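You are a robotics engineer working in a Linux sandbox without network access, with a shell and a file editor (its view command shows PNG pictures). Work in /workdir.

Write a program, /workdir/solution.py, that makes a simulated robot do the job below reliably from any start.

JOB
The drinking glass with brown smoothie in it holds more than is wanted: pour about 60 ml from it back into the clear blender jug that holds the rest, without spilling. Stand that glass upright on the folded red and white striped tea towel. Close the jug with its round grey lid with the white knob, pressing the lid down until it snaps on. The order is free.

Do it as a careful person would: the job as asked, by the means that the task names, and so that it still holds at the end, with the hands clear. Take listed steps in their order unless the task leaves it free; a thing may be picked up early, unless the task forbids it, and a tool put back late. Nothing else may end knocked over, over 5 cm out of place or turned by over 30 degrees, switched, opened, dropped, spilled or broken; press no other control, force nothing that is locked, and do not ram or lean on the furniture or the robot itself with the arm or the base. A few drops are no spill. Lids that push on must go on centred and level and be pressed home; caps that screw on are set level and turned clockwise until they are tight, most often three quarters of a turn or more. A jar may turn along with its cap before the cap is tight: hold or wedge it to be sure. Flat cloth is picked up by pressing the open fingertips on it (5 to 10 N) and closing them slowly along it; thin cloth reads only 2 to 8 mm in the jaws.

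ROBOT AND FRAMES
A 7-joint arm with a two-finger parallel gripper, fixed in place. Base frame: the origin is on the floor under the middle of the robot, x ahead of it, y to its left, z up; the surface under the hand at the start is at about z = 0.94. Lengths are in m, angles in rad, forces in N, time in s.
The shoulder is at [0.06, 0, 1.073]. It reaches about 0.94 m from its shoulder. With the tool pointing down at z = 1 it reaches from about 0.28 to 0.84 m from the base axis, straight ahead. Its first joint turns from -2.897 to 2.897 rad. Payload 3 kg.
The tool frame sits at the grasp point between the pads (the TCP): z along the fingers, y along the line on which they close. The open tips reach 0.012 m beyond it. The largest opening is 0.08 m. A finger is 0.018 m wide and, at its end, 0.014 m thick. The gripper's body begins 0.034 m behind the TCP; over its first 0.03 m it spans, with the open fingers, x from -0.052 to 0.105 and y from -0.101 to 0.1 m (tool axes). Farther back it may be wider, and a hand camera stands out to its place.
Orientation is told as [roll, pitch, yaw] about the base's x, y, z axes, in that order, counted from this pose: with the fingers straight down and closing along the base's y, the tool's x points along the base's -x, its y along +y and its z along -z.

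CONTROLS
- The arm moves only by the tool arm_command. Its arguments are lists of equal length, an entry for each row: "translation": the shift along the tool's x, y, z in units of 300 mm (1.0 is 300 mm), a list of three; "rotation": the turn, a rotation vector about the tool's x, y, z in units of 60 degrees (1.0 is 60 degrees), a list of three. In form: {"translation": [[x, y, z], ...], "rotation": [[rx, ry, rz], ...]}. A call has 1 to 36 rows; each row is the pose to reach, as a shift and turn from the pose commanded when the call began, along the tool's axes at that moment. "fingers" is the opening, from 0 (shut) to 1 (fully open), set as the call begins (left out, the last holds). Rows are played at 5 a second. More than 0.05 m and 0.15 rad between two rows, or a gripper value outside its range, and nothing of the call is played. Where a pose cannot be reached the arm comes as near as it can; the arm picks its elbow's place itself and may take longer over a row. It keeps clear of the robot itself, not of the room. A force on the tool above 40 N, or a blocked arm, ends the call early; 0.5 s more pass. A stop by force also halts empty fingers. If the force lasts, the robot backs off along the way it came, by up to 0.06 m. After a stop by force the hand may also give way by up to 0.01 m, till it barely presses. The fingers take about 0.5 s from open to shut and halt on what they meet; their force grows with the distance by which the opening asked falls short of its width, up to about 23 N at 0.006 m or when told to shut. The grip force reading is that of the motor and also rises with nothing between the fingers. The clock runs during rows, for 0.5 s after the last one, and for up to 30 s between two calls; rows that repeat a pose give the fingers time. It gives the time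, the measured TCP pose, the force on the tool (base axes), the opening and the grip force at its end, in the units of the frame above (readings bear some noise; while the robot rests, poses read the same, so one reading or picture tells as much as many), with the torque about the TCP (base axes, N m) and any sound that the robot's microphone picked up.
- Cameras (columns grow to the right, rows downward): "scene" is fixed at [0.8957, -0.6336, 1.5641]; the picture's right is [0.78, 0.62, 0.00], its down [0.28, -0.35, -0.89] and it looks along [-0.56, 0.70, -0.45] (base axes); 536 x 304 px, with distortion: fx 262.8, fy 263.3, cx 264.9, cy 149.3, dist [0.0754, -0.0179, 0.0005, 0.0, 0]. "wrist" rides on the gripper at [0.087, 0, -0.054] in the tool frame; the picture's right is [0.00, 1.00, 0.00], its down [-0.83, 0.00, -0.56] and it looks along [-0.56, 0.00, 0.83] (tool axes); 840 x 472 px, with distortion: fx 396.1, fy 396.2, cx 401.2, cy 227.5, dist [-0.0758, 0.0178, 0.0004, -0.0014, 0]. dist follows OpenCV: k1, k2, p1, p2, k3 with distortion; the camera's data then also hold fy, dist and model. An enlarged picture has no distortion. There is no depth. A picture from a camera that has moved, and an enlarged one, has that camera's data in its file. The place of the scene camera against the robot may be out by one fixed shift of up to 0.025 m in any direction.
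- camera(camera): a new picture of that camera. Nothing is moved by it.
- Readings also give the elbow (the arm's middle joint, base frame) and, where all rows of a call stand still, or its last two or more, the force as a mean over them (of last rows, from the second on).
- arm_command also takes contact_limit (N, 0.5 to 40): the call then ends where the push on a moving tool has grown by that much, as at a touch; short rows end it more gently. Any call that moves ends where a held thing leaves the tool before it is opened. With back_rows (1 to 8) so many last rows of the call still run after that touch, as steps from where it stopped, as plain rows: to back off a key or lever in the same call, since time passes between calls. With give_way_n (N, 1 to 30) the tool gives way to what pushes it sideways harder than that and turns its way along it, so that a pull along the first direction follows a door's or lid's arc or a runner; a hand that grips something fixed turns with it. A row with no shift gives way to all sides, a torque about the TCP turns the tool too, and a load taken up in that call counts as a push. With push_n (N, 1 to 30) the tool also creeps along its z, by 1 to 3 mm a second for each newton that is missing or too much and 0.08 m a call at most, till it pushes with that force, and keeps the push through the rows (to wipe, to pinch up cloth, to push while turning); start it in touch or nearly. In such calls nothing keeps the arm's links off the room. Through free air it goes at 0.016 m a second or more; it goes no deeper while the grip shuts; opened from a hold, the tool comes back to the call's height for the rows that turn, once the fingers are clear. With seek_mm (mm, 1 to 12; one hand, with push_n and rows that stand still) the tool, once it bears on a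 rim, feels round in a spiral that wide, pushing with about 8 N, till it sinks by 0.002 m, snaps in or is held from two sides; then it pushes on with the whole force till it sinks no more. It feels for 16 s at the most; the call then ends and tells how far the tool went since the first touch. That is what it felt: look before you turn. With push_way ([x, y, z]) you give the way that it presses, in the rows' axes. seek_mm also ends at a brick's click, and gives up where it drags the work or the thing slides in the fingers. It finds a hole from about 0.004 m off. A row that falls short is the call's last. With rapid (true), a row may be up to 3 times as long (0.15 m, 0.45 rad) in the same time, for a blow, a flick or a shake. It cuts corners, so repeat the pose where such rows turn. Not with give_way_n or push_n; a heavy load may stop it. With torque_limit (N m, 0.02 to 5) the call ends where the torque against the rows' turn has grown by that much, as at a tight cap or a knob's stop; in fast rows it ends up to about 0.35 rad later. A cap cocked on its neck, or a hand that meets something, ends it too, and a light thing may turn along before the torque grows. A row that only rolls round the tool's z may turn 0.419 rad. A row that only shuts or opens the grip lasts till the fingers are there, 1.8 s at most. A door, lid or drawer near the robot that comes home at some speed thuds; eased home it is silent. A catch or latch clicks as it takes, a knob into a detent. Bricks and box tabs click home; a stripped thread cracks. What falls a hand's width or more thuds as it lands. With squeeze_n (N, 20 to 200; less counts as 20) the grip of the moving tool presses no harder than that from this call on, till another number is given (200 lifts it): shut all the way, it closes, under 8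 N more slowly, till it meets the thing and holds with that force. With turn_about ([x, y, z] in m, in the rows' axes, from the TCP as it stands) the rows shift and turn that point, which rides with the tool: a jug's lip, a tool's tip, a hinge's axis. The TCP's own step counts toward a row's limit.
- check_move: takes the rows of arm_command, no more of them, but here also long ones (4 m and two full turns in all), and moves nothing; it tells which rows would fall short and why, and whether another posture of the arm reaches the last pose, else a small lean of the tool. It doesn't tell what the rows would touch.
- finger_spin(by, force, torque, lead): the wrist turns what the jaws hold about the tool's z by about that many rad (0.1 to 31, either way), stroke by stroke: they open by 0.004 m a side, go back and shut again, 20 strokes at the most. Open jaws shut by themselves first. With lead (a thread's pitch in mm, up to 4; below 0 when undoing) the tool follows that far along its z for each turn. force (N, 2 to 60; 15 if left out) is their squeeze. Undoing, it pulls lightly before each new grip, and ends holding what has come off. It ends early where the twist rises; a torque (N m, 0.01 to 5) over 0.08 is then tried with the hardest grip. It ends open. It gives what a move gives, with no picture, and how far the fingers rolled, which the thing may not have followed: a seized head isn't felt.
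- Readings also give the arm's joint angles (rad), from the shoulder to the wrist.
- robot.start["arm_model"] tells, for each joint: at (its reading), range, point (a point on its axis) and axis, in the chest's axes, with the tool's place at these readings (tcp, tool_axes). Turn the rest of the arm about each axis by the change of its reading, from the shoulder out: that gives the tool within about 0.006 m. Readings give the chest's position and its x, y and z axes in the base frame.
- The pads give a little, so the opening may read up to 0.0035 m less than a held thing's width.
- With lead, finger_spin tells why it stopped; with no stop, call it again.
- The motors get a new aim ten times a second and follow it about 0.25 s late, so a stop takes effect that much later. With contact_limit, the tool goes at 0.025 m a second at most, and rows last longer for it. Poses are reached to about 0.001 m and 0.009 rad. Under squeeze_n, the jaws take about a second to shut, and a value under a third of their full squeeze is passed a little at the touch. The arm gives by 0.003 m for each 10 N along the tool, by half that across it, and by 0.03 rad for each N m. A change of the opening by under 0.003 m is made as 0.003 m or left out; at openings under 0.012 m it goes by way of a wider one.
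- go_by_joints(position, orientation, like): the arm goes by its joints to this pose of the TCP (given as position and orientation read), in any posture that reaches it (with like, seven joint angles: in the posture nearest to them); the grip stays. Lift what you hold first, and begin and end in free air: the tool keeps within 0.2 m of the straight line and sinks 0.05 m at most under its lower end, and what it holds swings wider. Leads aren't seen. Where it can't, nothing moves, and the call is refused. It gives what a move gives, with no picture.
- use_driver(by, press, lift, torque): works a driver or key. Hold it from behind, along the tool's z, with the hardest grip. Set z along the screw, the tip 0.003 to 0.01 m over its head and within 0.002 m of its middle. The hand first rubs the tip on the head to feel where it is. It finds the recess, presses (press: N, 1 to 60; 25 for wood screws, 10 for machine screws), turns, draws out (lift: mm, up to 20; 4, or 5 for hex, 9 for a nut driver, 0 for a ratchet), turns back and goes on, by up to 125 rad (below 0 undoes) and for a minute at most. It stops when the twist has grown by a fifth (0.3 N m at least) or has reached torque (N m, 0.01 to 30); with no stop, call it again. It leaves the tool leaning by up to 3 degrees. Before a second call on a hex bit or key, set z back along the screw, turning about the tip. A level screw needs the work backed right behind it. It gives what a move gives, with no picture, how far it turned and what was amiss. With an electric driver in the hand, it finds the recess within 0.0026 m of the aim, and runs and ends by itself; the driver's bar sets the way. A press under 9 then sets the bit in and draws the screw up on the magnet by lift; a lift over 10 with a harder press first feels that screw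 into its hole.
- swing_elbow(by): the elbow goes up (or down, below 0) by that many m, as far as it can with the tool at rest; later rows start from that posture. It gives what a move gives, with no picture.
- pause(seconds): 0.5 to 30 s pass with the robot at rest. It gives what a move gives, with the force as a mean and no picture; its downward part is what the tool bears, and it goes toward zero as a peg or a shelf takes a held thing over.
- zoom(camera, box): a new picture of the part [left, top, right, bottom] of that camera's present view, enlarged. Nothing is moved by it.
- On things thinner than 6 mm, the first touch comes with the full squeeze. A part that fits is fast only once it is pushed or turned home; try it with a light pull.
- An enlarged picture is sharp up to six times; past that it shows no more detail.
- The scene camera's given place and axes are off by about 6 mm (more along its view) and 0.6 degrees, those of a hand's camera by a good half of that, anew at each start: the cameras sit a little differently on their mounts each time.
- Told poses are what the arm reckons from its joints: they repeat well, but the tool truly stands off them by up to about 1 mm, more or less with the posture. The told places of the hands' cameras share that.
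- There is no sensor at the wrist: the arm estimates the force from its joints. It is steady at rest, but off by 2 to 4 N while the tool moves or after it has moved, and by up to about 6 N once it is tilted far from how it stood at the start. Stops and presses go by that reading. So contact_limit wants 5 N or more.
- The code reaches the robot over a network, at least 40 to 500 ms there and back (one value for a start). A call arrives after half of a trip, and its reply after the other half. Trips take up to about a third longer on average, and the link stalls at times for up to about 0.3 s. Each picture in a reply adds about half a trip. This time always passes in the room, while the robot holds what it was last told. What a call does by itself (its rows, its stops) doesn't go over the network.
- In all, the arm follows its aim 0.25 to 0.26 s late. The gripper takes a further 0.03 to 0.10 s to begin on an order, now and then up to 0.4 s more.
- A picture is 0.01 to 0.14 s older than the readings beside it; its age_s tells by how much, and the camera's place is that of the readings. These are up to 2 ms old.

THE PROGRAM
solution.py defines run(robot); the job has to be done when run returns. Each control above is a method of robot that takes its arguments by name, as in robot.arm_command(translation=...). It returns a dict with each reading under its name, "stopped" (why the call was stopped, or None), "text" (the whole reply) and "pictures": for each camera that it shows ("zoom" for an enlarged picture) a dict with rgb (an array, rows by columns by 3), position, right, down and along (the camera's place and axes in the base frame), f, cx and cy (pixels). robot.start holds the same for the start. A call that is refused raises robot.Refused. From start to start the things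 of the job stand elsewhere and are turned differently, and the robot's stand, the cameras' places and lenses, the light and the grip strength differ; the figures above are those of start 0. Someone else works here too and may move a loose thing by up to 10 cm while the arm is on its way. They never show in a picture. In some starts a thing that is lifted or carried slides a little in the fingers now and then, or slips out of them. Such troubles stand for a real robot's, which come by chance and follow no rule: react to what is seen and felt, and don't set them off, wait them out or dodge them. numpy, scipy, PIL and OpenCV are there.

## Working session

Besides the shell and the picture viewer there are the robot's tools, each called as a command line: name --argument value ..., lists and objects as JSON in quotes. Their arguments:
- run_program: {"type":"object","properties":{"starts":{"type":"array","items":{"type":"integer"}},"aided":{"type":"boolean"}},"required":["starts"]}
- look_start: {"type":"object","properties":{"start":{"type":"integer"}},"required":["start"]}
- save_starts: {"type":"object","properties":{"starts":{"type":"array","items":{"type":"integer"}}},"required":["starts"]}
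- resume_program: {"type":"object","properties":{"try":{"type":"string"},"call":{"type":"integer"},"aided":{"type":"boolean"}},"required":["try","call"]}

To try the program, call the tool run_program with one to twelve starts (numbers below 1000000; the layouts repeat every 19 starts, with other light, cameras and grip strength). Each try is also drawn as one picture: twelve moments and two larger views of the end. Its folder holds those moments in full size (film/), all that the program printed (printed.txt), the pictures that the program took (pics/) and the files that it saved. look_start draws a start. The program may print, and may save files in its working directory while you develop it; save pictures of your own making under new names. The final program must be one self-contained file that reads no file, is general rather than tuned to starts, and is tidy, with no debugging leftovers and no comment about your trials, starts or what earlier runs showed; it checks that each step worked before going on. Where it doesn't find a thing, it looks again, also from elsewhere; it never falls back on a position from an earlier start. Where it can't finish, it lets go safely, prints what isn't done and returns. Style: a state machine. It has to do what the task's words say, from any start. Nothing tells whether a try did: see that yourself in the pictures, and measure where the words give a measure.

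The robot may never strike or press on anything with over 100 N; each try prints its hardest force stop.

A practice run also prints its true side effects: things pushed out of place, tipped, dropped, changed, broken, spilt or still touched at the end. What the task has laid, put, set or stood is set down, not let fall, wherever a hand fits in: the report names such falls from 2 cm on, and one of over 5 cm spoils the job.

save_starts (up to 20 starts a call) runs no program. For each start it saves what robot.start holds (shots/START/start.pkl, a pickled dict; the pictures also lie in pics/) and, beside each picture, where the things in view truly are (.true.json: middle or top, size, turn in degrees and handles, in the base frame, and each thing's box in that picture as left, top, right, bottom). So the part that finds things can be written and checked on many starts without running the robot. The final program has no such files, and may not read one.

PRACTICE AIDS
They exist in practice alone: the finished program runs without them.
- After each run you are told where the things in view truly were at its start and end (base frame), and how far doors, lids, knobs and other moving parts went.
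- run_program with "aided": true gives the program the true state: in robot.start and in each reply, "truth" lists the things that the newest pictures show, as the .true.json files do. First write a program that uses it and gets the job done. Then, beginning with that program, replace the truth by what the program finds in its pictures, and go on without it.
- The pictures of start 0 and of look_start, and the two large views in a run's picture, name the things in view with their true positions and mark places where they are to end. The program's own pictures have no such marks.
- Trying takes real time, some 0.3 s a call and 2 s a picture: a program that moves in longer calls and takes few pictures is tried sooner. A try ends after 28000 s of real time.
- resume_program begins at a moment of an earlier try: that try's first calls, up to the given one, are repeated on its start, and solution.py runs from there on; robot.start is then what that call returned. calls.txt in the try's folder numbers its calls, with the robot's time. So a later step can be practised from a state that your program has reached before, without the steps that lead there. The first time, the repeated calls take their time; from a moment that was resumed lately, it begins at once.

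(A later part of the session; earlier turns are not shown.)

```bash
mkdir -p /workdir/src && cd /workdir && cat > src/10_head.py <<'EOF'
"""Pour about 60 ml of smoothie from the glass back into the blender jug, stand
the glass on the striped tea towel and press the lid onto the jug.

The job runs as a state machine (class Job). Everything is found with the hand's
camera, whose mounting is calibrated on the speckled worktop. The glass is held
from the side and tipped forward; the camera looks into it and reads the level.

A hand pose is [x, y, z, heading, dip]: the fingers point along the heading and
dip below the horizontal, close sideways, and the camera is on top.
"""
import itertools

import cv2
import numpy as np
from scipy import ndimage
from scipy.optimize import brentq, least_squares
from scipy.spatial.transform import Rotation

rad = np.radians
UP = np.array([0.0, 0.0, 1.0])

WANTED_ML = 60.0
WORKTOP_Z = 0.94

# The things of the job (m); heights count from their feet.
GLASS_HEIGHT = 0.114
GLASS_FOOT_RADIUS = 0.0315
GLASS_RIM_RADIUS = 0.0418
GLASS_WALL = 0.0024
GLASS_FLOOR = 0.0065
JUG_HEIGHT = 0.245
JUG_RADIUS = 0.066
JUG_SPOUT_REACH = 0.080
JUG_HANDLE_REACH = 0.125
LID_RADIUS = 0.069
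LID_DISC_HEIGHT = 0.023
LID_HEIGHT = 0.049
LID_PLUG = 0.010
KNOB_RADIUS = 0.0215
TOWEL_SIDE = 0.16
TOWEL_HEIGHT = 0.017


class Trouble(Exception):
    """A step did not work out."""


def heading_vector(angle):
    return np.array([np.cos(angle), np.sin(angle), 0.0])


def wrap(angle):
    return (angle + np.pi) % (2 * np.pi) - np.pi


def at_height(point, z):
    return np.array([point[0], point[1], z])


def apart(a, b):
    """Distance between two places, seen from above."""
    return float(np.hypot(a[0] - b[0], a[1] - b[1]))


EOF
cat > src/20_kin.py <<'EOF'
# ---------------------------------------------------------------- the arm's geometry

SHOULDER = np.array([0.06, 0.0, 1.073])
UPPER_ARM = np.array([0.0825, 0.0, 0.316])
FOREARM = np.array([-0.0825, 0.0, 0.384])
WRIST_TO_TCP = np.array([-0.088, 0.0, 0.207])
JOINT_RANGE = np.array([[-2.862, 2.862], [-1.728, 1.728], [-2.862, 2.862], [0.5, 3.037],
                        [-2.862, 2.862], [-0.576, 3.124], [-3.648, 2.077]])
CAMERA_PLACE = np.array([0.087, 0.0, -0.054])
CAMERA_TILT = rad(34.2)
TOOL_DOWN = np.diag([-1.0, 1.0, -1.0])

# Balls (x, y, z, radius) that fill the hand and the links, each in its own frame.
HAND_BALLS = np.array(
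    [[0, y, z, 0.025] for y in (-0.078, -0.04, 0, 0.04, 0.078) for z in (-0.058, -0.08)]
    + [[0, y, z, 0.013] for y in (-0.092, 0.092) for z in (-0.045, -0.092)]
    + [[0, y, z, 0.013] for y in (-0.052, 0.052) for z in (0.0, -0.022)]
    + [[-0.039, y, -0.052, 0.013] for y in (-0.01, 0.01)]
    + [[0.09, 0, -0.064, 0.028], [0.055, 0, -0.09, 0.022], [0, 0, -0.128, 0.046],
       [0, 0.062, -0.128, 0.028], [0, -0.062, -0.128, 0.028], [0, 0, -0.17, 0.048], [0, 0, -0.21, 0.05]])
WRIST_BALLS = np.array([[0, 0, 0, 0.06], [0, 0.075, 0, 0.057], [0, 0.075, -0.08, 0.045],
                        [0, 0.065, -0.15, 0.045], [0, 0.01, -0.21, 0.062], [0, 0, -0.28, 0.062]])
UPPER_ARM_BALLS = np.array([[0.0825, 0.055, 0.316, 0.062], [0.0825, -0.055, 0.316, 0.062],
                            [0, 0, 0.25, 0.068], [0, 0, 0.17, 0.068]])
NOTHING_HELD = np.zeros((0, 4))


def matrices(*entries):
    stacked = np.stack(np.broadcast_arrays(*entries), -1).astype(float)
    return stacked.reshape(stacked.shape[:-1] + (3, 3))


def about_z(angle):
    c, s = np.cos(angle), np.sin(angle)
    return matrices(c, -s, 0, s, c, 0, 0, 0, 1)


def about_y(angle):
    c, s = np.cos(angle), np.sin(angle)
    return matrices(c, 0, s, 0, 1, 0, -s, 0, c)


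def tool_axes(heading, dip):
    ch, sh, cd, sd = np.cos(heading), np.sin(heading), np.cos(dip), np.sin(dip)
    return matrices(ch * sd, sh, ch * cd, sh * sd, -ch, sh * cd, cd, 0, -sd)


def hand_pose(position, heading, dip):
    return np.array([*position, heading, dip])


def pose_with(point, place, heading, dip):
    """The hand pose that brings a point of the tool frame to a place."""
    return hand_pose(place - tool_axes(heading, dip) @ point, heading, dip)


def camera_pose(target, heading, slope, distance):
    """The hand pose whose camera looks at a target, down by the slope."""
    sight = np.cos(slope) * heading_vector(heading) - np.sin(slope) * UP
    return pose_with(CAMERA_PLACE, target - distance * sight, heading, slope - CAMERA_TILT)


def azimuth(point):
    return np.arctan2(point[..., 1] - SHOULDER[1], point[..., 0] - SHOULDER[0])


def to_polar(pose):
    """Hand poses as [reach, azimuth, z, heading against the azimuth, dip]."""
    angle = azimuth(pose)
    reach = np.hypot(pose[..., 0] - SHOULDER[0], pose[..., 1] - SHOULDER[1])
    return np.stack([reach, angle, pose[..., 2], pose[..., 3] - angle, pose[..., 4]], -1)


def from_polar(polar):
    reach, angle, z, heading, dip = np.moveaxis(np.asarray(polar, float), -1, 0)
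    return np.stack([SHOULDER[0] + reach * np.cos(angle), SHOULDER[1] + reach * np.sin(angle),
                     z, heading + angle, dip], -1)


def between(start, end, shares):
    """Poses on the way from start to end, swinging round the robot's base."""
    a, b = to_polar(start)[..., None, :], to_polar(end)[..., None, :]
    return from_polar(a + (b - a) * np.asarray(shares)[:, None])


def effort(start, end, step, turn):
    """The number of steps of that size between poses."""
    change = end - start
    return np.maximum(np.linalg.norm(change[..., :3], axis=-1) / step,
                      np.linalg.norm(change[..., 3:], axis=-1) / turn)


class Links:
    """Places and axes of the links for a batch of joint angles."""

    def __init__(self, joints):
        q = joints.T
        first = about_z(q[0])
        second = first @ about_y(q[1])
        self.upper = second @ about_z(q[2])
        fourth = self.upper @ about_y(q[3])
        self.fore = fourth @ about_z(q[4])
        sixth = self.fore @ about_y(q[5])
        self.tool = sixth @ about_z(q[6])
        self.elbow = SHOULDER + self.upper @ UPPER_ARM
        self.wrist = self.elbow + fourth @ FOREARM
        self.tcp = self.wrist + sixth @ WRIST_TO_TCP
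        self.axes = np.stack([first[..., 2], first[..., 1], second[..., 2], self.upper[..., 1],
                              fourth[..., 2], self.fore[..., 1], sixth[..., 2]], 1)

    def jacobian(self):
        shoulder = np.broadcast_to(SHOULDER, self.tcp.shape)
        pivots = np.stack([shoulder] * 3 + [self.elbow, self.wrist, self.wrist, self.tcp], 1)
        levers = np.cross(self.axes, self.tcp[:, None] - pivots)
        return np.concatenate([levers, self.axes], 2).transpose(0, 2, 1)

    def miss(self, poses):
        """Shift and turn that are left to the poses."""
        goal = tool_axes(poses[:, 3], poses[:, 4])
        turn = 0.5 * np.cross(self.tool, goal, axis=1).sum(2)
        return np.hstack([poses[:, :3] - self.tcp, turn])

    def balls(self, held):
        """Centres and radii of the balls: the held thing's, the hand's, then the links'."""
        parts = [(np.vstack([held, HAND_BALLS]), self.tcp, self.tool),
                 (WRIST_BALLS, self.wrist, self.fore), (UPPER_ARM_BALLS, SHOULDER[None], self.upper)]
        centres = [origin[:, None] + balls[:, :3] @ axes.transpose(0, 2, 1) for balls, origin, axes in parts]
        return np.concatenate(centres, 1), np.concatenate([part[0][:, 3] for part in parts])


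def follow(joints, poses):
    """Joint angles after a small step to the poses, by the least joint motion."""
    for _ in range(2):
        links = Links(joints)
        jacobian = links.jacobian()
        gram = jacobian @ jacobian.transpose(0, 2, 1) + 2e-5 * np.eye(6)
        change = (jacobian.transpose(0, 2, 1) @ np.linalg.solve(gram, links.miss(poses)[..., None]))[..., 0]
        joints = np.clip(joints + np.clip(change, -0.4, 0.4), JOINT_RANGE[:, 0], JOINT_RANGE[:, 1])
    return joints


EOF
cat > src/30_plan.py <<'EOF'
# ---------------------------------------------------------------- obstacles and routes

CELL = 0.005
MAP_CORNER = np.array([-0.25, -0.95])
MAP_SHAPE = (280, 380)
MAP_POINTS = MAP_CORNER + CELL * np.moveaxis(np.indices(MAP_SHAPE), 0, -1)
OUT_OF_REACH = 1000.0
COLLISION = 100.0


def disc_cells(centre, radius):
    return np.linalg.norm(MAP_POINTS - centre[:2], axis=-1) <= radius


class Obstacle:
    """Cells of the map that are taken up to a height, and the room to leave them."""

    def __init__(self, cells, height, margin, weight=1.0, hand_only=False):
        self.distance = ndimage.distance_transform_edt(~cells) * CELL if cells.any() else np.ones(MAP_SHAPE)
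        self.top, self.margin, self.weight, self.hand_only = WORKTOP_Z + height, margin, weight, hand_only

    def cost(self, cells, heights, radii):
        gap = np.hypot(self.distance[cells], np.maximum(heights - self.top, 0.0)) - radii
        if self.hand_only:
            gap = gap[:, :-len(WRIST_BALLS) - len(UPPER_ARM_BALLS)]
        gap = gap.min(1)
        near = np.maximum(1 - gap / self.margin, 0.0)
        return self.weight * (10 * near ** 2 + COLLISION * (gap < 0))


def route_costs(joints, routes, obstacles, held=NOTHING_HELD, aimed_at=None, last_legs=0):
    """Plays a batch of routes (route, key pose, pose) on the arm's model and rates them.

    The obstacle aimed_at counts on all but the last legs.
    """
    count, keys = routes.shape[:2]
    joints = np.tile(joints, (count, 1))
    crowding, strain, travel = np.zeros((3, count))
    failed = np.zeros(count, bool)
    for leg in range(keys - 1):
        alive = np.flatnonzero(~failed)
        if not len(alive):
            break
        start, end = routes[alive, leg], routes[alive, leg + 1]
        steps = int(np.ceil(effort(start, end, 0.025, 0.1).max())) + 1
        present = obstacles + ([aimed_at] if aimed_at and leg < keys - 1 - last_legs else [])
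        q = joints[alive]
        for poses in between(start, end, np.arange(1, steps + 1) / steps).transpose(1, 0, 2):
            before, q = q, follow(q, poses)
            links = Links(q)
            miss = links.miss(poses)
            failed[alive] |= (np.abs(miss[:, :3]).max(1) > 0.002) | (np.abs(miss[:, 3:]).max(1) > 0.01)
            centres, radii = links.balls(held)
            index = np.clip(np.rint((centres[..., :2] - MAP_CORNER) / CELL), 0, np.array(MAP_SHAPE) - 1).astype(int)
            cells, heights = (index[..., 0], index[..., 1]), centres[..., 2]
            cost = sum(obstacle.cost(cells, heights, radii) for obstacle in present)
            lowest = (heights - radii)[:, -len(WRIST_BALLS) - len(UPPER_ARM_BALLS):].min(1) - WORKTOP_Z
            cost = cost + 10 * np.maximum(1 - lowest / 0.04, 0) ** 2 + COLLISION * (lowest < 0.005)
            crowding[alive] = np.maximum(crowding[alive], cost)
            slack = np.minimum(q - JOINT_RANGE[:, 0], JOINT_RANGE[:, 1] - q).min(1)
            strain[alive] = np.maximum(strain[alive], 6 * np.maximum(1 - slack / 0.25, 0) ** 2)
            travel[alive] += np.linalg.norm(q - before, axis=1) + 0.02 * cost / steps
        joints[alive] = q
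    return crowding + strain + 0.25 * travel + OUT_OF_REACH * failed


EOF
cat > src/40_arm.py <<'EOF'
# ---------------------------------------------------------------- moving

BRISK = (0.042, 0.125)
CAREFUL = (0.028, 0.08)
SLOW = (0.01, 0.04)
MOST_ROWS = 36


class Arm:
    """Turns hand poses into rows, and keeps track of the pose last commanded."""

    def __init__(self, robot):
        self.robot = robot
        self.heading = np.pi
        self.note(robot.start, 1.0)

    def note(self, reply, trust):
        """Takes a reading, and draws the commanded pose toward it by the share trust."""
        self.reading = reply
        self.position = np.array(reply["position"], float)
        self.axes = Rotation.from_euler("xyz", reply["orientation"]).as_matrix() @ TOOL_DOWN
        self.joints = np.array(reply["joint angles"], float)
        self.gap = reply["finger_gap"]
        if trust >= 1.0:
            self.aim, self.aim_axes = self.position, self.axes
        else:
            turn = Rotation.from_matrix(self.aim_axes.T @ self.axes).as_rotvec()
            self.aim = self.aim + trust * (self.position - self.aim)
            self.aim_axes = self.aim_axes @ Rotation.from_rotvec(0.5 * trust * turn).as_matrix()
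        self.heading += wrap(np.arctan2(self.aim_axes[0, 1], -self.aim_axes[1, 1]) - self.heading)

    @property
    def pose(self):
        return hand_pose(self.aim, self.heading, np.arctan2(-self.aim_axes[2, 2], self.aim_axes[2, 0]))

    @property
    def force(self):
        return np.array(self.reading.get("mean force", self.reading["force"]), float)

    def rows(self, poses):
        poses = np.asarray(poses)
        turns = Rotation.from_matrix(self.aim_axes.T @ tool_axes(poses[:, 3], poses[:, 4])).as_rotvec()
        return {"translation": ((poses[:, :3] - self.aim) @ self.aim_axes / 0.3).tolist(),
                "rotation": (turns / rad(60)).tolist()}

    def play(self, poses, trust=0.6, **options):
        """One call. Tells whether it ran to its end."""
        reply = self.robot.arm_command(**self.rows(poses), **options)
        self.aim, self.heading = poses[-1][:3], poses[-1][3]
        self.aim_axes = tool_axes(*poses[-1][3:])
        whole = not reply["stopped"] and "out of reach" not in reply["text"]
        self.note(reply, trust if whole else 1.0)
        return whole

    def paced(self, keys, pace):
        """The way through the key poses as calls whose rows start and stop gently."""
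        keys = [self.pose, *keys]
        shares = np.linspace(0, 1, 41)
        way = np.vstack([between(a, b, shares) for a, b in zip(keys, keys[1:])])
        covered = np.r_[0, np.cumsum(effort(way[:-1], way[1:], *pace) + 1e-9)]
        calls = int(np.ceil(covered[-1] / (MOST_ROWS - 4)))
        length = covered[-1] / calls
        speeds = np.r_[0.35, 0.7, np.ones(max(int(np.ceil(length - 2.1)), 0)), 0.7, 0.35]
        marks = np.cumsum(speeds) / speeds.sum()
        return [np.column_stack([np.interp((call + marks) * length, covered, column) for column in way.T])
                for call in range(calls)]

    def move(self, *keys, pace=BRISK, **options):
        """Goes through the key poses and comes to rest, or raises Trouble."""
        for poses in self.paced(keys, pace):
            if not self.play(np.vstack([poses, poses[-1]]), **options):
                raise Trouble(f"a move ended early ({self.reading['stopped'] or 'out of reach'})")

    def settle(self, pose):
        """Takes out what is left between the measured pose and the one wanted."""
        for _ in range(2):
            if np.linalg.norm(self.position - pose[:3]) < 0.0008:
                break
            self.aim = self.position
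            self.play([pose] * 2)

    def touch(self, pose, limit):
        """Creeps toward a pose. Tells whether it met something on the way."""
        steps = int(np.ceil(effort(self.pose, pose, 0.003, 0.02)))
        steps = int(np.clip(steps, 1, MOST_ROWS))
        return not self.play(between(self.pose, pose, np.arange(1, steps + 1) / steps), contact_limit=limit)

    def stay(self, seconds, trust=0.0, **options):
        rows = [[0.0, 0.0, 0.0]] * max(int(round(seconds * 5)), 1)
        self.note(self.robot.arm_command(translation=rows, rotation=rows, **options), trust)

    def can_follow(self, keys):
        """The robot's own word on whether all of a route is in reach."""
        keys = [self.pose, *keys]
        parts = MOST_ROWS // (len(keys) - 1)
        shares = np.arange(1, parts + 1) / parts
        way = np.vstack([between(a, b, shares) for a, b in zip(keys, keys[1:])])
        try:
            return "every row is in reach" in self.robot.check_move(**self.rows(way))["text"]
        except self.robot.Refused:
            return True

    def choose(self, routes, obstacles, extra=0.0, **options):
        """The index of the best route (each a list of key poses) that can be followed, and its cost."""
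        routes = np.array([[self.pose, *route] for route in routes])
        costs = route_costs(self.joints, routes, obstacles, **options) + extra
        for index in np.argsort(costs)[:8]:
            if costs[index] < OUT_OF_REACH and self.can_follow(routes[index, 1:]):
                return int(index), float(costs[index])
        return None, np.inf


EOF
cat > dev/log.py <<'EOF'
import pickle as _pickle
class Logged:
    """development wrapper: saves pictures with truth, prints readings"""
    def __init__(s, robot):
        s._r = robot; s.start = robot.start; s.Refused = robot.Refused; s.n = 0; s.last = robot.start; s.tag = 'start'
        s.save(robot.start)
    def save(s, rep):
        d = {k: v for k, v in rep.items() if k != 'pictures'}
        d['pictures'] = {}
        for c, p in rep['pictures'].items():
            p = dict(p); p['png'] = cv2.imencode('.png', p.pop('rgb'))[1]; d['pictures'][c] = p
        d['reading'] = {k: v for k, v in s.last.items() if k not in ('pictures', 'text')}
        _pickle.dump(d, open(f'{s.n:03d}_{s.tag}.pkl', 'wb')); s.n += 1
    def __getattr__(s, name):
        f = getattr(s._r, name)
        def call(**kw):
            rep = f(**kw)
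            if 'position' in rep:
                s.last = rep
                s.log(f"{name} n={len(kw.get('translation', []))} { {k: v for k, v in kw.items() if k not in ('translation', 'rotation')} } t={rep['t']} p={rep['position']} F={rep['force']} gap={rep['finger_gap']} q={rep['joint angles']} {rep['stopped'] or ''} {rep.get('heard', '')}" + ''.join(' | ' + l for l in rep['text'].split('\n') if 'reach' in l))
            elif name == 'check_move' and 'every row' not in rep['text']: s.log('check_move ' + rep['text'])
            if rep.get('pictures'): s.save(rep); s.log(f'picture {s.n-1} {s.tag}')
            if 'truth' in rep: s.truth = rep['truth']
            return rep
        return call
    def log(s, text):
        with open('trace.txt', 'a') as f: f.write(text + '\n')
EOF
cat > dev/collect.py <<'EOF'
def thing(robot, name):
    return next(t for t in robot.truth if t['name'] == name)
def run(robot):
    robot = Logged(robot); robot.truth = robot.start['truth']
    a = Arm(robot)
    def shot(tag): robot.tag = tag; return robot.camera(camera='wrist')
    angles = [-40, 0, 35] if azimuth(a.pose) < 0 else [35, 0, -40]
    for az in angles:
        a.move(from_polar([0.40, rad(az), 1.42, np.pi, rad(100)])); shot('survey')
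    t = thing(robot, 'blender jug'); j = at_height(t['centre'], 0.94) + 0.023*heading_vector(rad(t['yaw']))
    g = at_height(thing(robot, 'patterned glass')['centre'], 0.94)
    obs = [Obstacle(disc_cells(j, 0.125), 0.245, 0.04), Obstacle(np.ones(MAP_SHAPE, bool), 0.13, 0.03), Obstacle(disc_cells(SHOULDER, 0.15), 0.3, 0.03, hand_only=True)]
    def look(target, opts, tag):
        goals = [camera_pose(target, azimuth(target) + rad(h), rad(s), d) for h, s, d, c in opts]
        routes = [[g_ if z is None else hand_pose(at_height(g_, max(g_[2], z)), *g_[3:]), g_] for g_ in goals for z in (None, 1.33)]
        i, c = a.choose(routes, obs, extra=np.repeat([o[3] for o in opts], 2))
        print(tag, None if i is None else opts[i//2], c)
        if i is not None: a.move(*routes[i]); shot(tag)
    look(j + 0.14*UP, [(h, s, d, abs(s-90)/10 + (0.31-d)*30) for h in range(20, 170, 20) for s in (80, 90, 100) for d in (0.26, 0.31)], 'jug')
    look(g + 0.05*UP, [(h, s, d, abs(s-85)/8 + abs(h-60)/60) for h in range(20, 110, 15) for s in (55, 65, 75, 85) for d in (0.3, 0.36)], 'glass')
    look(g + 0.05*UP, [(180, s, d, abs(s-120)/8) for s in (110, 120, 130, 140) for d in (0.3, 0.36, 0.42)], 'glass')
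    rep = None
    T = at_height(thing(robot, 'folded tea towel')['centre'], 0.94)
    look(T, [(h, s, d, abs(s-80)/8 + abs(h-100)/40) for h in range(60, 170, 20) for s in (70, 80, 90) for d in (0.42,)], 'towel')
    p = robot.start['pictures']
    L = {0:(0.58,-0.28), 9:(0.23,-0.56)}.get(9 if g[1] < -0.5 else 0)
    look(at_height(L, 0.96), [(h, s, d, abs(s-100)/8) for h in (140, 180, 220) for s in (100, 110, 120) for d in (0.3,)], 'lid')
EOF
cat src/10* src/20* src/30* src/40* dev/log.py dev/collect.py > solution.py; python3 -c "import solution"
```

```text
(no output)
```

run_program --starts '[0,1,9]' --aided true

```text
start 0: the program ran to its end; ended at 31 s after 21 calls; force stops 0; side effects: none; picture: runs/007_start0/film.png
truly, at the start (base frame, m): patterned glass middle [0.73, -0.153, 0.997], turned 69.0 degrees; blender jug middle [0.546, 0.227, 1.063], turned -81.0 degrees; folded tea towel middle [0.445, -0.024, 0.948], turned -146.0 degrees
truly, at the end (base frame, m): patterned glass middle [0.73, -0.153, 0.997], turned 69.0 degrees; blender jug middle [0.546, 0.227, 1.063], turned -81.0 degrees; folded tea towel middle [0.445, -0.024, 0.948], turned -146.0 degrees; blender lid middle [0.58, -0.27, 0.964], turned -90.0 degrees; spinach leaf middle [0.568, -0.374, 0.959], turned 21.0 degrees; spinach leaf middle [0.567, -0.441, 0.959], turned 38.0 degrees; spinach leaf middle [0.493, -0.413, 0.96], turned -101.0 degrees; wooden board middle [0.535, -0.472, 0.948], turned -90.0 degrees; jabuticaba berry middle [0.714, -0.444, 0.957], turned 146.0 degrees; jabuticaba berry middle [0.733, -0.428, 0.957], turned 98.0 degrees; spinach leaf middle [0.584, -0.488, 0.96], turned -128.0 degrees; berry dish middle [0.735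, -0.455, 0.96], turned -90.0 degrees; jabuticaba berry middle [0.734, -0.458, 0.956], turned -88.0 degrees; jabuticaba berry middle [0.753, -0.439, 0.956], turned 52.0 degrees; jabuticaba berry middle [0.715, -0.475, 0.956], turned -167.0 degrees; jabuticaba berry middle [0.734, -0.484, 0.957], turned -41.0 degrees
jug (100, 90, 0.31, 0.0) 0.41280119277016236
glass (65, 85, 0.36, 0.08333333333333333) 0.2852905991118186
glass (180, 120, 0.3, 0.0) 0.6315876788628678
towel (100, 80, 0.42, 0.0) 0.3923944636679156
lid (140, 100, 0.3, 0.0) 0.2754684670640749

start 1: the program ran to its end; ended at 35 s after 21 calls; force stops 0; side effects: none; picture: runs/007_start1/film.png
truly, at the start (base frame, m): patterned glass middle [0.761, -0.256, 0.997], turned 23.0 degrees; blender jug middle [0.369, 0.252, 1.063], turned 75.0 degrees; folded tea towel middle [0.403, -0.044, 0.948], turned 78.0 degrees
truly, at the end (base frame, m): patterned glass middle [0.761, -0.256, 0.997], turned 23.0 degrees; blender jug middle [0.369, 0.252, 1.063], turned 75.0 degrees; folded tea towel middle [0.403, -0.044, 0.948], turned 78.0 degrees; blender lid middle [0.58, -0.32, 0.964], turned -90.0 degrees; spinach leaf middle [0.568, -0.424, 0.959], turned 21.0 degrees; spinach leaf middle [0.567, -0.491, 0.959], turned 38.0 degrees; spinach leaf middle [0.493, -0.463, 0.96], turned -101.0 degrees; jabuticaba berry middle [0.733, -0.478, 0.957], turned 98.0 degrees; jabuticaba berry middle [0.714, -0.494, 0.957], turned 146.0 degrees; wooden board middle [0.535, -0.522, 0.948], turned -90.0 degrees; spinach leaf middle [0.584, -0.538, 0.96], turned -128.0 degrees; berry dish middle [0.735, -0.505, 0.96], turned -90.0 degrees; jabuticaba berry middle [0.753, -0.489,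 0.956], turned 52.0 degrees; jabuticaba berry middle [0.734, -0.508, 0.956], turned -88.0 degrees; jabuticaba berry middle [0.715, -0.525, 0.956], turned -167.0 degrees; jabuticaba berry middle [0.756, -0.518, 0.957], turned 1.0 degrees
truly, parts that move: drive coupling turns from 0 (shut) to 360 (open) degrees: 0 at the start, 0 to 0 on the way, 0 at the end; pulse button slides from 0 (shut) to 4 (open) mm: -0 at the start, -0 to -0 on the way, -0 at the end; blender speed dial turns from 0 (shut) to 135 (open) degrees: 0 at the start, 0 to 0 on the way, 0 at the end
jug (140, 90, 0.31, 0.0) 0.31019035730570077
glass (65, 85, 0.3, 0.08333333333333333) 0.4994278225073573
glass (180, 130, 0.42, 1.25) 1.9002736892662193
towel (100, 80, 0.42, 0.0) 0.3713963455573903
lid (140, 100, 0.3, 0.0) 0.2717206432050704

start 9: the program ran to its end; ended at 29 s after 21 calls; force stops 0; side effects: none; picture: runs/007_start9/film.png
truly, at the start (base frame, m): patterned glass middle [0.421, -0.564, 0.997], turned 20.0 degrees; blender jug middle [0.675, -0.154, 1.063], turned -42.0 degrees; folded tea towel middle [0.272, -0.148, 0.948], turned 53.0 degrees
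truly, at the end (base frame, m): patterned glass middle [0.421, -0.564, 0.997], turned 20.0 degrees; blender jug middle [0.675, -0.154, 1.063], turned -42.0 degrees; folded tea towel middle [0.272, -0.148, 0.948], turned 53.0 degrees; blender lid middle [0.219, -0.601, 0.964], turned -135.0 degrees; spinach leaf middle [0.137, -0.666, 0.959], turned -24.0 degrees; spinach leaf middle [0.089, -0.713, 0.959], turned -7.0 degrees; spinach leaf middle [0.057, -0.64, 0.96], turned -146.0 degrees; wooden board middle [0.045, -0.712, 0.948], turned -135.0 degrees; jabuticaba berry middle [0.215, -0.821, 0.957], turned 53.0 degrees; spinach leaf middle [0.068, -0.758, 0.96], turned -173.0 degrees; berry dish middle [0.198, -0.841, 0.96], turned -135.0 degrees
truly, parts that move: kitchen light dimmer knob turns from 0 (shut) to 270 (open) degrees: 270 at the start, 270 to 270 on the way, 270 at the end; drive coupling turns from 0 (shut) to 360 (open) degrees: 0 at the start, 0 to 0 on the way, 0 at the end; pulse button slides from 0 (shut) to 4 (open) mm: -0 at the start, -0 to -0 on the way, -0 at the end
jug (80, 90, 0.31, 0.0) 0.6321487152041515
glass (65, 85, 0.36, 0.08333333333333333) 0.282090080392432
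glass (180, 120, 0.3, 0.0) 0.5865378490262511
towel (100, 80, 0.42, 0.0) 0.3862223128686542
lid (140, 100, 0.3, 0.0) 0.32977736957948345
```

```bash
cd /workdir && ls . src dev runs runs/007_start0 && cat src/10_head.py src/20_kin.py
```

```text
.:
dev
pics
runs
shots
solution.py
src
start0

dev:
base.py
cam0.py
collect.py
ex1.py
ex2.py
ex3.py
ex4.py
ex5.py
kin.py
kin0.py
log.py
mont.py
pk.py
t1.py
t2.py

runs:
002_start5
003_start2
004_start17
005_start17
006_start17
007_start0
007_start1
007_start9

runs/007_start0:
000_start.pkl
001_survey.pkl
002_survey.pkl
003_survey.pkl
004_jug.pkl
005_glass.pkl
006_glass.pkl
007_towel.pkl
008_lid.pkl
calls.txt
film
film.png
pics
printed.txt
solution.py
trace.txt

src:
10_head.py
20_kin.py
30_plan.py
40_arm.py
"""Pour about 60 ml of smoothie from the glass back into the blender jug, stand
the glass on the striped tea towel and press the lid onto the jug.

The job runs as a state machine (class Job). Everything is found with the hand's
camera, whose mounting is calibrated on the speckled worktop. The glass is held
from the side and tipped forward; the camera looks into it and reads the level.

A hand pose is [x, y, z, heading, dip]: the fingers point along the heading and
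dip below the horizontal, close sideways, and the camera is on top.
"""
import itertools

import cv2
import numpy as np
from scipy import ndimage
from scipy.optimize import brentq, least_squares
from scipy.spatial.transform import Rotation

rad = np.radians
UP = np.array([0.0, 0.0, 1.0])

WANTED_ML = 60.0
WORKTOP_Z = 0.94

# The things of the job (m); heights count from their feet.
GLASS_HEIGHT = 0.114
GLASS_FOOT_RADIUS = 0.0315
GLASS_RIM_RADIUS = 0.0418
GLASS_WALL = 0.0024
GLASS_FLOOR = 0.0065
JUG_HEIGHT = 0.245
JUG_RADIUS = 0.066
JUG_SPOUT_REACH = 0.080
JUG_HANDLE_REACH = 0.125
LID_RADIUS = 0.069
LID_DISC_HEIGHT = 0.023
LID_HEIGHT = 0.049
LID_PLUG = 0.010
KNOB_RADIUS = 0.0215
TOWEL_SIDE = 0.16
TOWEL_HEIGHT = 0.017


class Trouble(Exception):
    """A step did not work out."""


def heading_vector(angle):
    return np.array([np.cos(angle), np.sin(angle), 0.0])


def wrap(angle):
    return (angle + np.pi) % (2 * np.pi) - np.pi


def at_height(point, z):
    return np.array([point[0], point[1], z])


def apart(a, b):
    """Distance between two places, seen from above."""
    return float(np.hypot(a[0] - b[0], a[1] - b[1]))


# ---------------------------------------------------------------- the arm's geometry

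SHOULDER = np.array([0.06, 0.0, 1.073])
UPPER_ARM = np.array([0.0825, 0.0, 0.316])
FOREARM = np.array([-0.0825, 0.0, 0.384])
WRIST_TO_TCP = np.array([-0.088, 0.0, 0.207])
JOINT_RANGE = np.array([[-2.862, 2.862], [-1.728, 1.728], [-2.862, 2.862], [0.5, 3.037],
                        [-2.862, 2.862], [-0.576, 3.124], [-3.648, 2.077]])
CAMERA_PLACE = np.array([0.087, 0.0, -0.054])
CAMERA_TILT = rad(34.2)
TOOL_DOWN = np.diag([-1.0, 1.0, -1.0])

# Balls (x, y, z, radius) that fill the hand and the links, each in its own frame.
HAND_BALLS = np.array(
    [[0, y, z, 0.025] for y in (-0.078, -0.04, 0, 0.04, 0.078) for z in (-0.058, -0.08)]
    + [[0, y, z, 0.013] for y in (-0.092, 0.092) for z in (-0.045, -0.092)]
    + [[0, y, z, 0.013] for y in (-0.052, 0.052) for z in (0.0, -0.022)]
    + [[-0.039, y, -0.052, 0.013] for y in (-0.01, 0.01)]
    + [[0.09, 0, -0.064, 0.028], [0.055, 0, -0.09, 0.022], [0, 0, -0.128, 0.046],
       [0, 0.062, -0.128, 0.028], [0, -0.062, -0.128, 0.028], [0, 0, -0.17, 0.048], [0, 0, -0.21, 0.05]])
WRIST_BALLS = np.array([[0, 0, 0, 0.06], [0, 0.075, 0, 0.057], [0, 0.075, -0.08, 0.045],
                        [0, 0.065, -0.15, 0.045], [0, 0.01, -0.21, 0.062], [0, 0, -0.28, 0.062]])
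UPPER_ARM_BALLS = np.array([[0.0825, 0.055, 0.316, 0.062], [0.0825, -0.055, 0.316, 0.062],
                            [0, 0, 0.25, 0.068], [0, 0, 0.17, 0.068]])
NOTHING_HELD = np.zeros((0, 4))


def matrices(*entries):
    stacked = np.stack(np.broadcast_arrays(*entries), -1).astype(float)
    return stacked.reshape(stacked.shape[:-1] + (3, 3))


def about_z(angle):
    c, s = np.cos(angle), np.sin(angle)
    return matrices(c, -s, 0, s, c, 0, 0, 0, 1)


def about_y(angle):
    c, s = np.cos(angle), np.sin(angle)
    return matrices(c, 0, s, 0, 1, 0, -s, 0, c)


def tool_axes(heading, dip):
    ch, sh, cd, sd = np.cos(heading), np.sin(heading), np.cos(dip), np.sin(dip)
    return matrices(ch * sd, sh, ch * cd, sh * sd, -ch, sh * cd, cd, 0, -sd)


def hand_pose(position, heading, dip):
    return np.array([*position, heading, dip])


def pose_with(point, place, heading, dip):
    """The hand pose that brings a point of the tool frame to a place."""
    return hand_pose(place - tool_axes(heading, dip) @ point, heading, dip)


def camera_pose(target, heading, slope, distance):
    """The hand pose whose camera looks at a target, down by the slope."""
    sight = np.cos(slope) * heading_vector(heading) - np.sin(slope) * UP
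    return pose_with(CAMERA_PLACE, target - distance * sight, heading, slope - CAMERA_TILT)


def azimuth(point):
    return np.arctan2(point[..., 1] - SHOULDER[1], point[..., 0] - SHOULDER[0])


def to_polar(pose):
    """Hand poses as [reach, azimuth, z, heading against the azimuth, dip]."""
    angle = azimuth(pose)
    reach = np.hypot(pose[..., 0] - SHOULDER[0], pose[..., 1] - SHOULDER[1])
    return np.stack([reach, angle, pose[..., 2], pose[..., 3] - angle, pose[..., 4]], -1)


def from_polar(polar):
    reach, angle, z, heading, dip = np.moveaxis(np.asarray(polar, float), -1, 0)
    return np.stack([SHOULDER[0] + reach * np.cos(angle), SHOULDER[1] + reach * np.sin(angle),
                     z, heading + angle, dip], -1)


def between(start, end, shares):
    """Poses on the way from start to end, swinging round the robot's base."""
    a, b = to_polar(start)[..., None, :], to_polar(end)[..., None, :]
    return from_polar(a + (b - a) * np.asarray(shares)[:, None])


def effort(start, end, step, turn):
    """The number of steps of that size between poses."""
    change = end - start
    return np.maximum(np.linalg.norm(change[..., :3], axis=-1) / step,
                      np.linalg.norm(change[..., 3:], axis=-1) / turn)


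class Links:
    """Places and axes of the links for a batch of joint angles."""

    def __init__(self, joints):
        q = joints.T
        first = about_z(q[0])
        second = first @ about_y(q[1])
        self.upper = second @ about_z(q[2])
        fourth = self.upper @ about_y(q[3])
        self.fore = fourth @ about_z(q[4])
        sixth = self.fore @ about_y(q[5])
        self.tool = sixth @ about_z(q[6])
        self.elbow = SHOULDER + self.upper @ UPPER_ARM
        self.wrist = self.elbow + fourth @ FOREARM
        self.tcp = self.wrist + sixth @ WRIST_TO_TCP
        self.axes = np.stack([first[..., 2], first[..., 1], second[..., 2], self.upper[..., 1],
                              fourth[..., 2], self.fore[..., 1], sixth[..., 2]], 1)

    def jacobian(self):
        shoulder = np.broadcast_to(SHOULDER, self.tcp.shape)
        pivots = np.stack([shoulder] * 3 + [self.elbow, self.wrist, self.wrist, self.tcp], 1)
        levers = np.cross(self.axes, self.tcp[:, None] - pivots)
        return np.concatenate([levers, self.axes], 2).transpose(0, 2, 1)

    def miss(self, poses):
        """Shift and turn that are left to the poses."""
        goal = tool_axes(poses[:, 3], poses[:, 4])
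        turn = 0.5 * np.cross(self.tool, goal, axis=1).sum(2)
        return np.hstack([poses[:, :3] - self.tcp, turn])

    def balls(self, held):
        """Centres and radii of the balls: the held thing's, the hand's, then the links'."""
        parts = [(np.vstack([held, HAND_BALLS]), self.tcp, self.tool),
                 (WRIST_BALLS, self.wrist, self.fore), (UPPER_ARM_BALLS, SHOULDER[None], self.upper)]
        centres = [origin[:, None] + balls[:, :3] @ axes.transpose(0, 2, 1) for balls, origin, axes in parts]
        return np.concatenate(centres, 1), np.concatenate([part[0][:, 3] for part in parts])


def follow(joints, poses):
    """Joint angles after a small step to the poses, by the least joint motion."""
    for _ in range(2):
        links = Links(joints)
        jacobian = links.jacobian()
        gram = jacobian @ jacobian.transpose(0, 2, 1) + 2e-5 * np.eye(6)
        change = (jacobian.transpose(0, 2, 1) @ np.linalg.solve(gram, links.miss(poses)[..., None]))[..., 0]
        joints = np.clip(joints + np.clip(change, -0.4, 0.4), JOINT_RANGE[:, 0], JOINT_RANGE[:, 1])
    return joints
```

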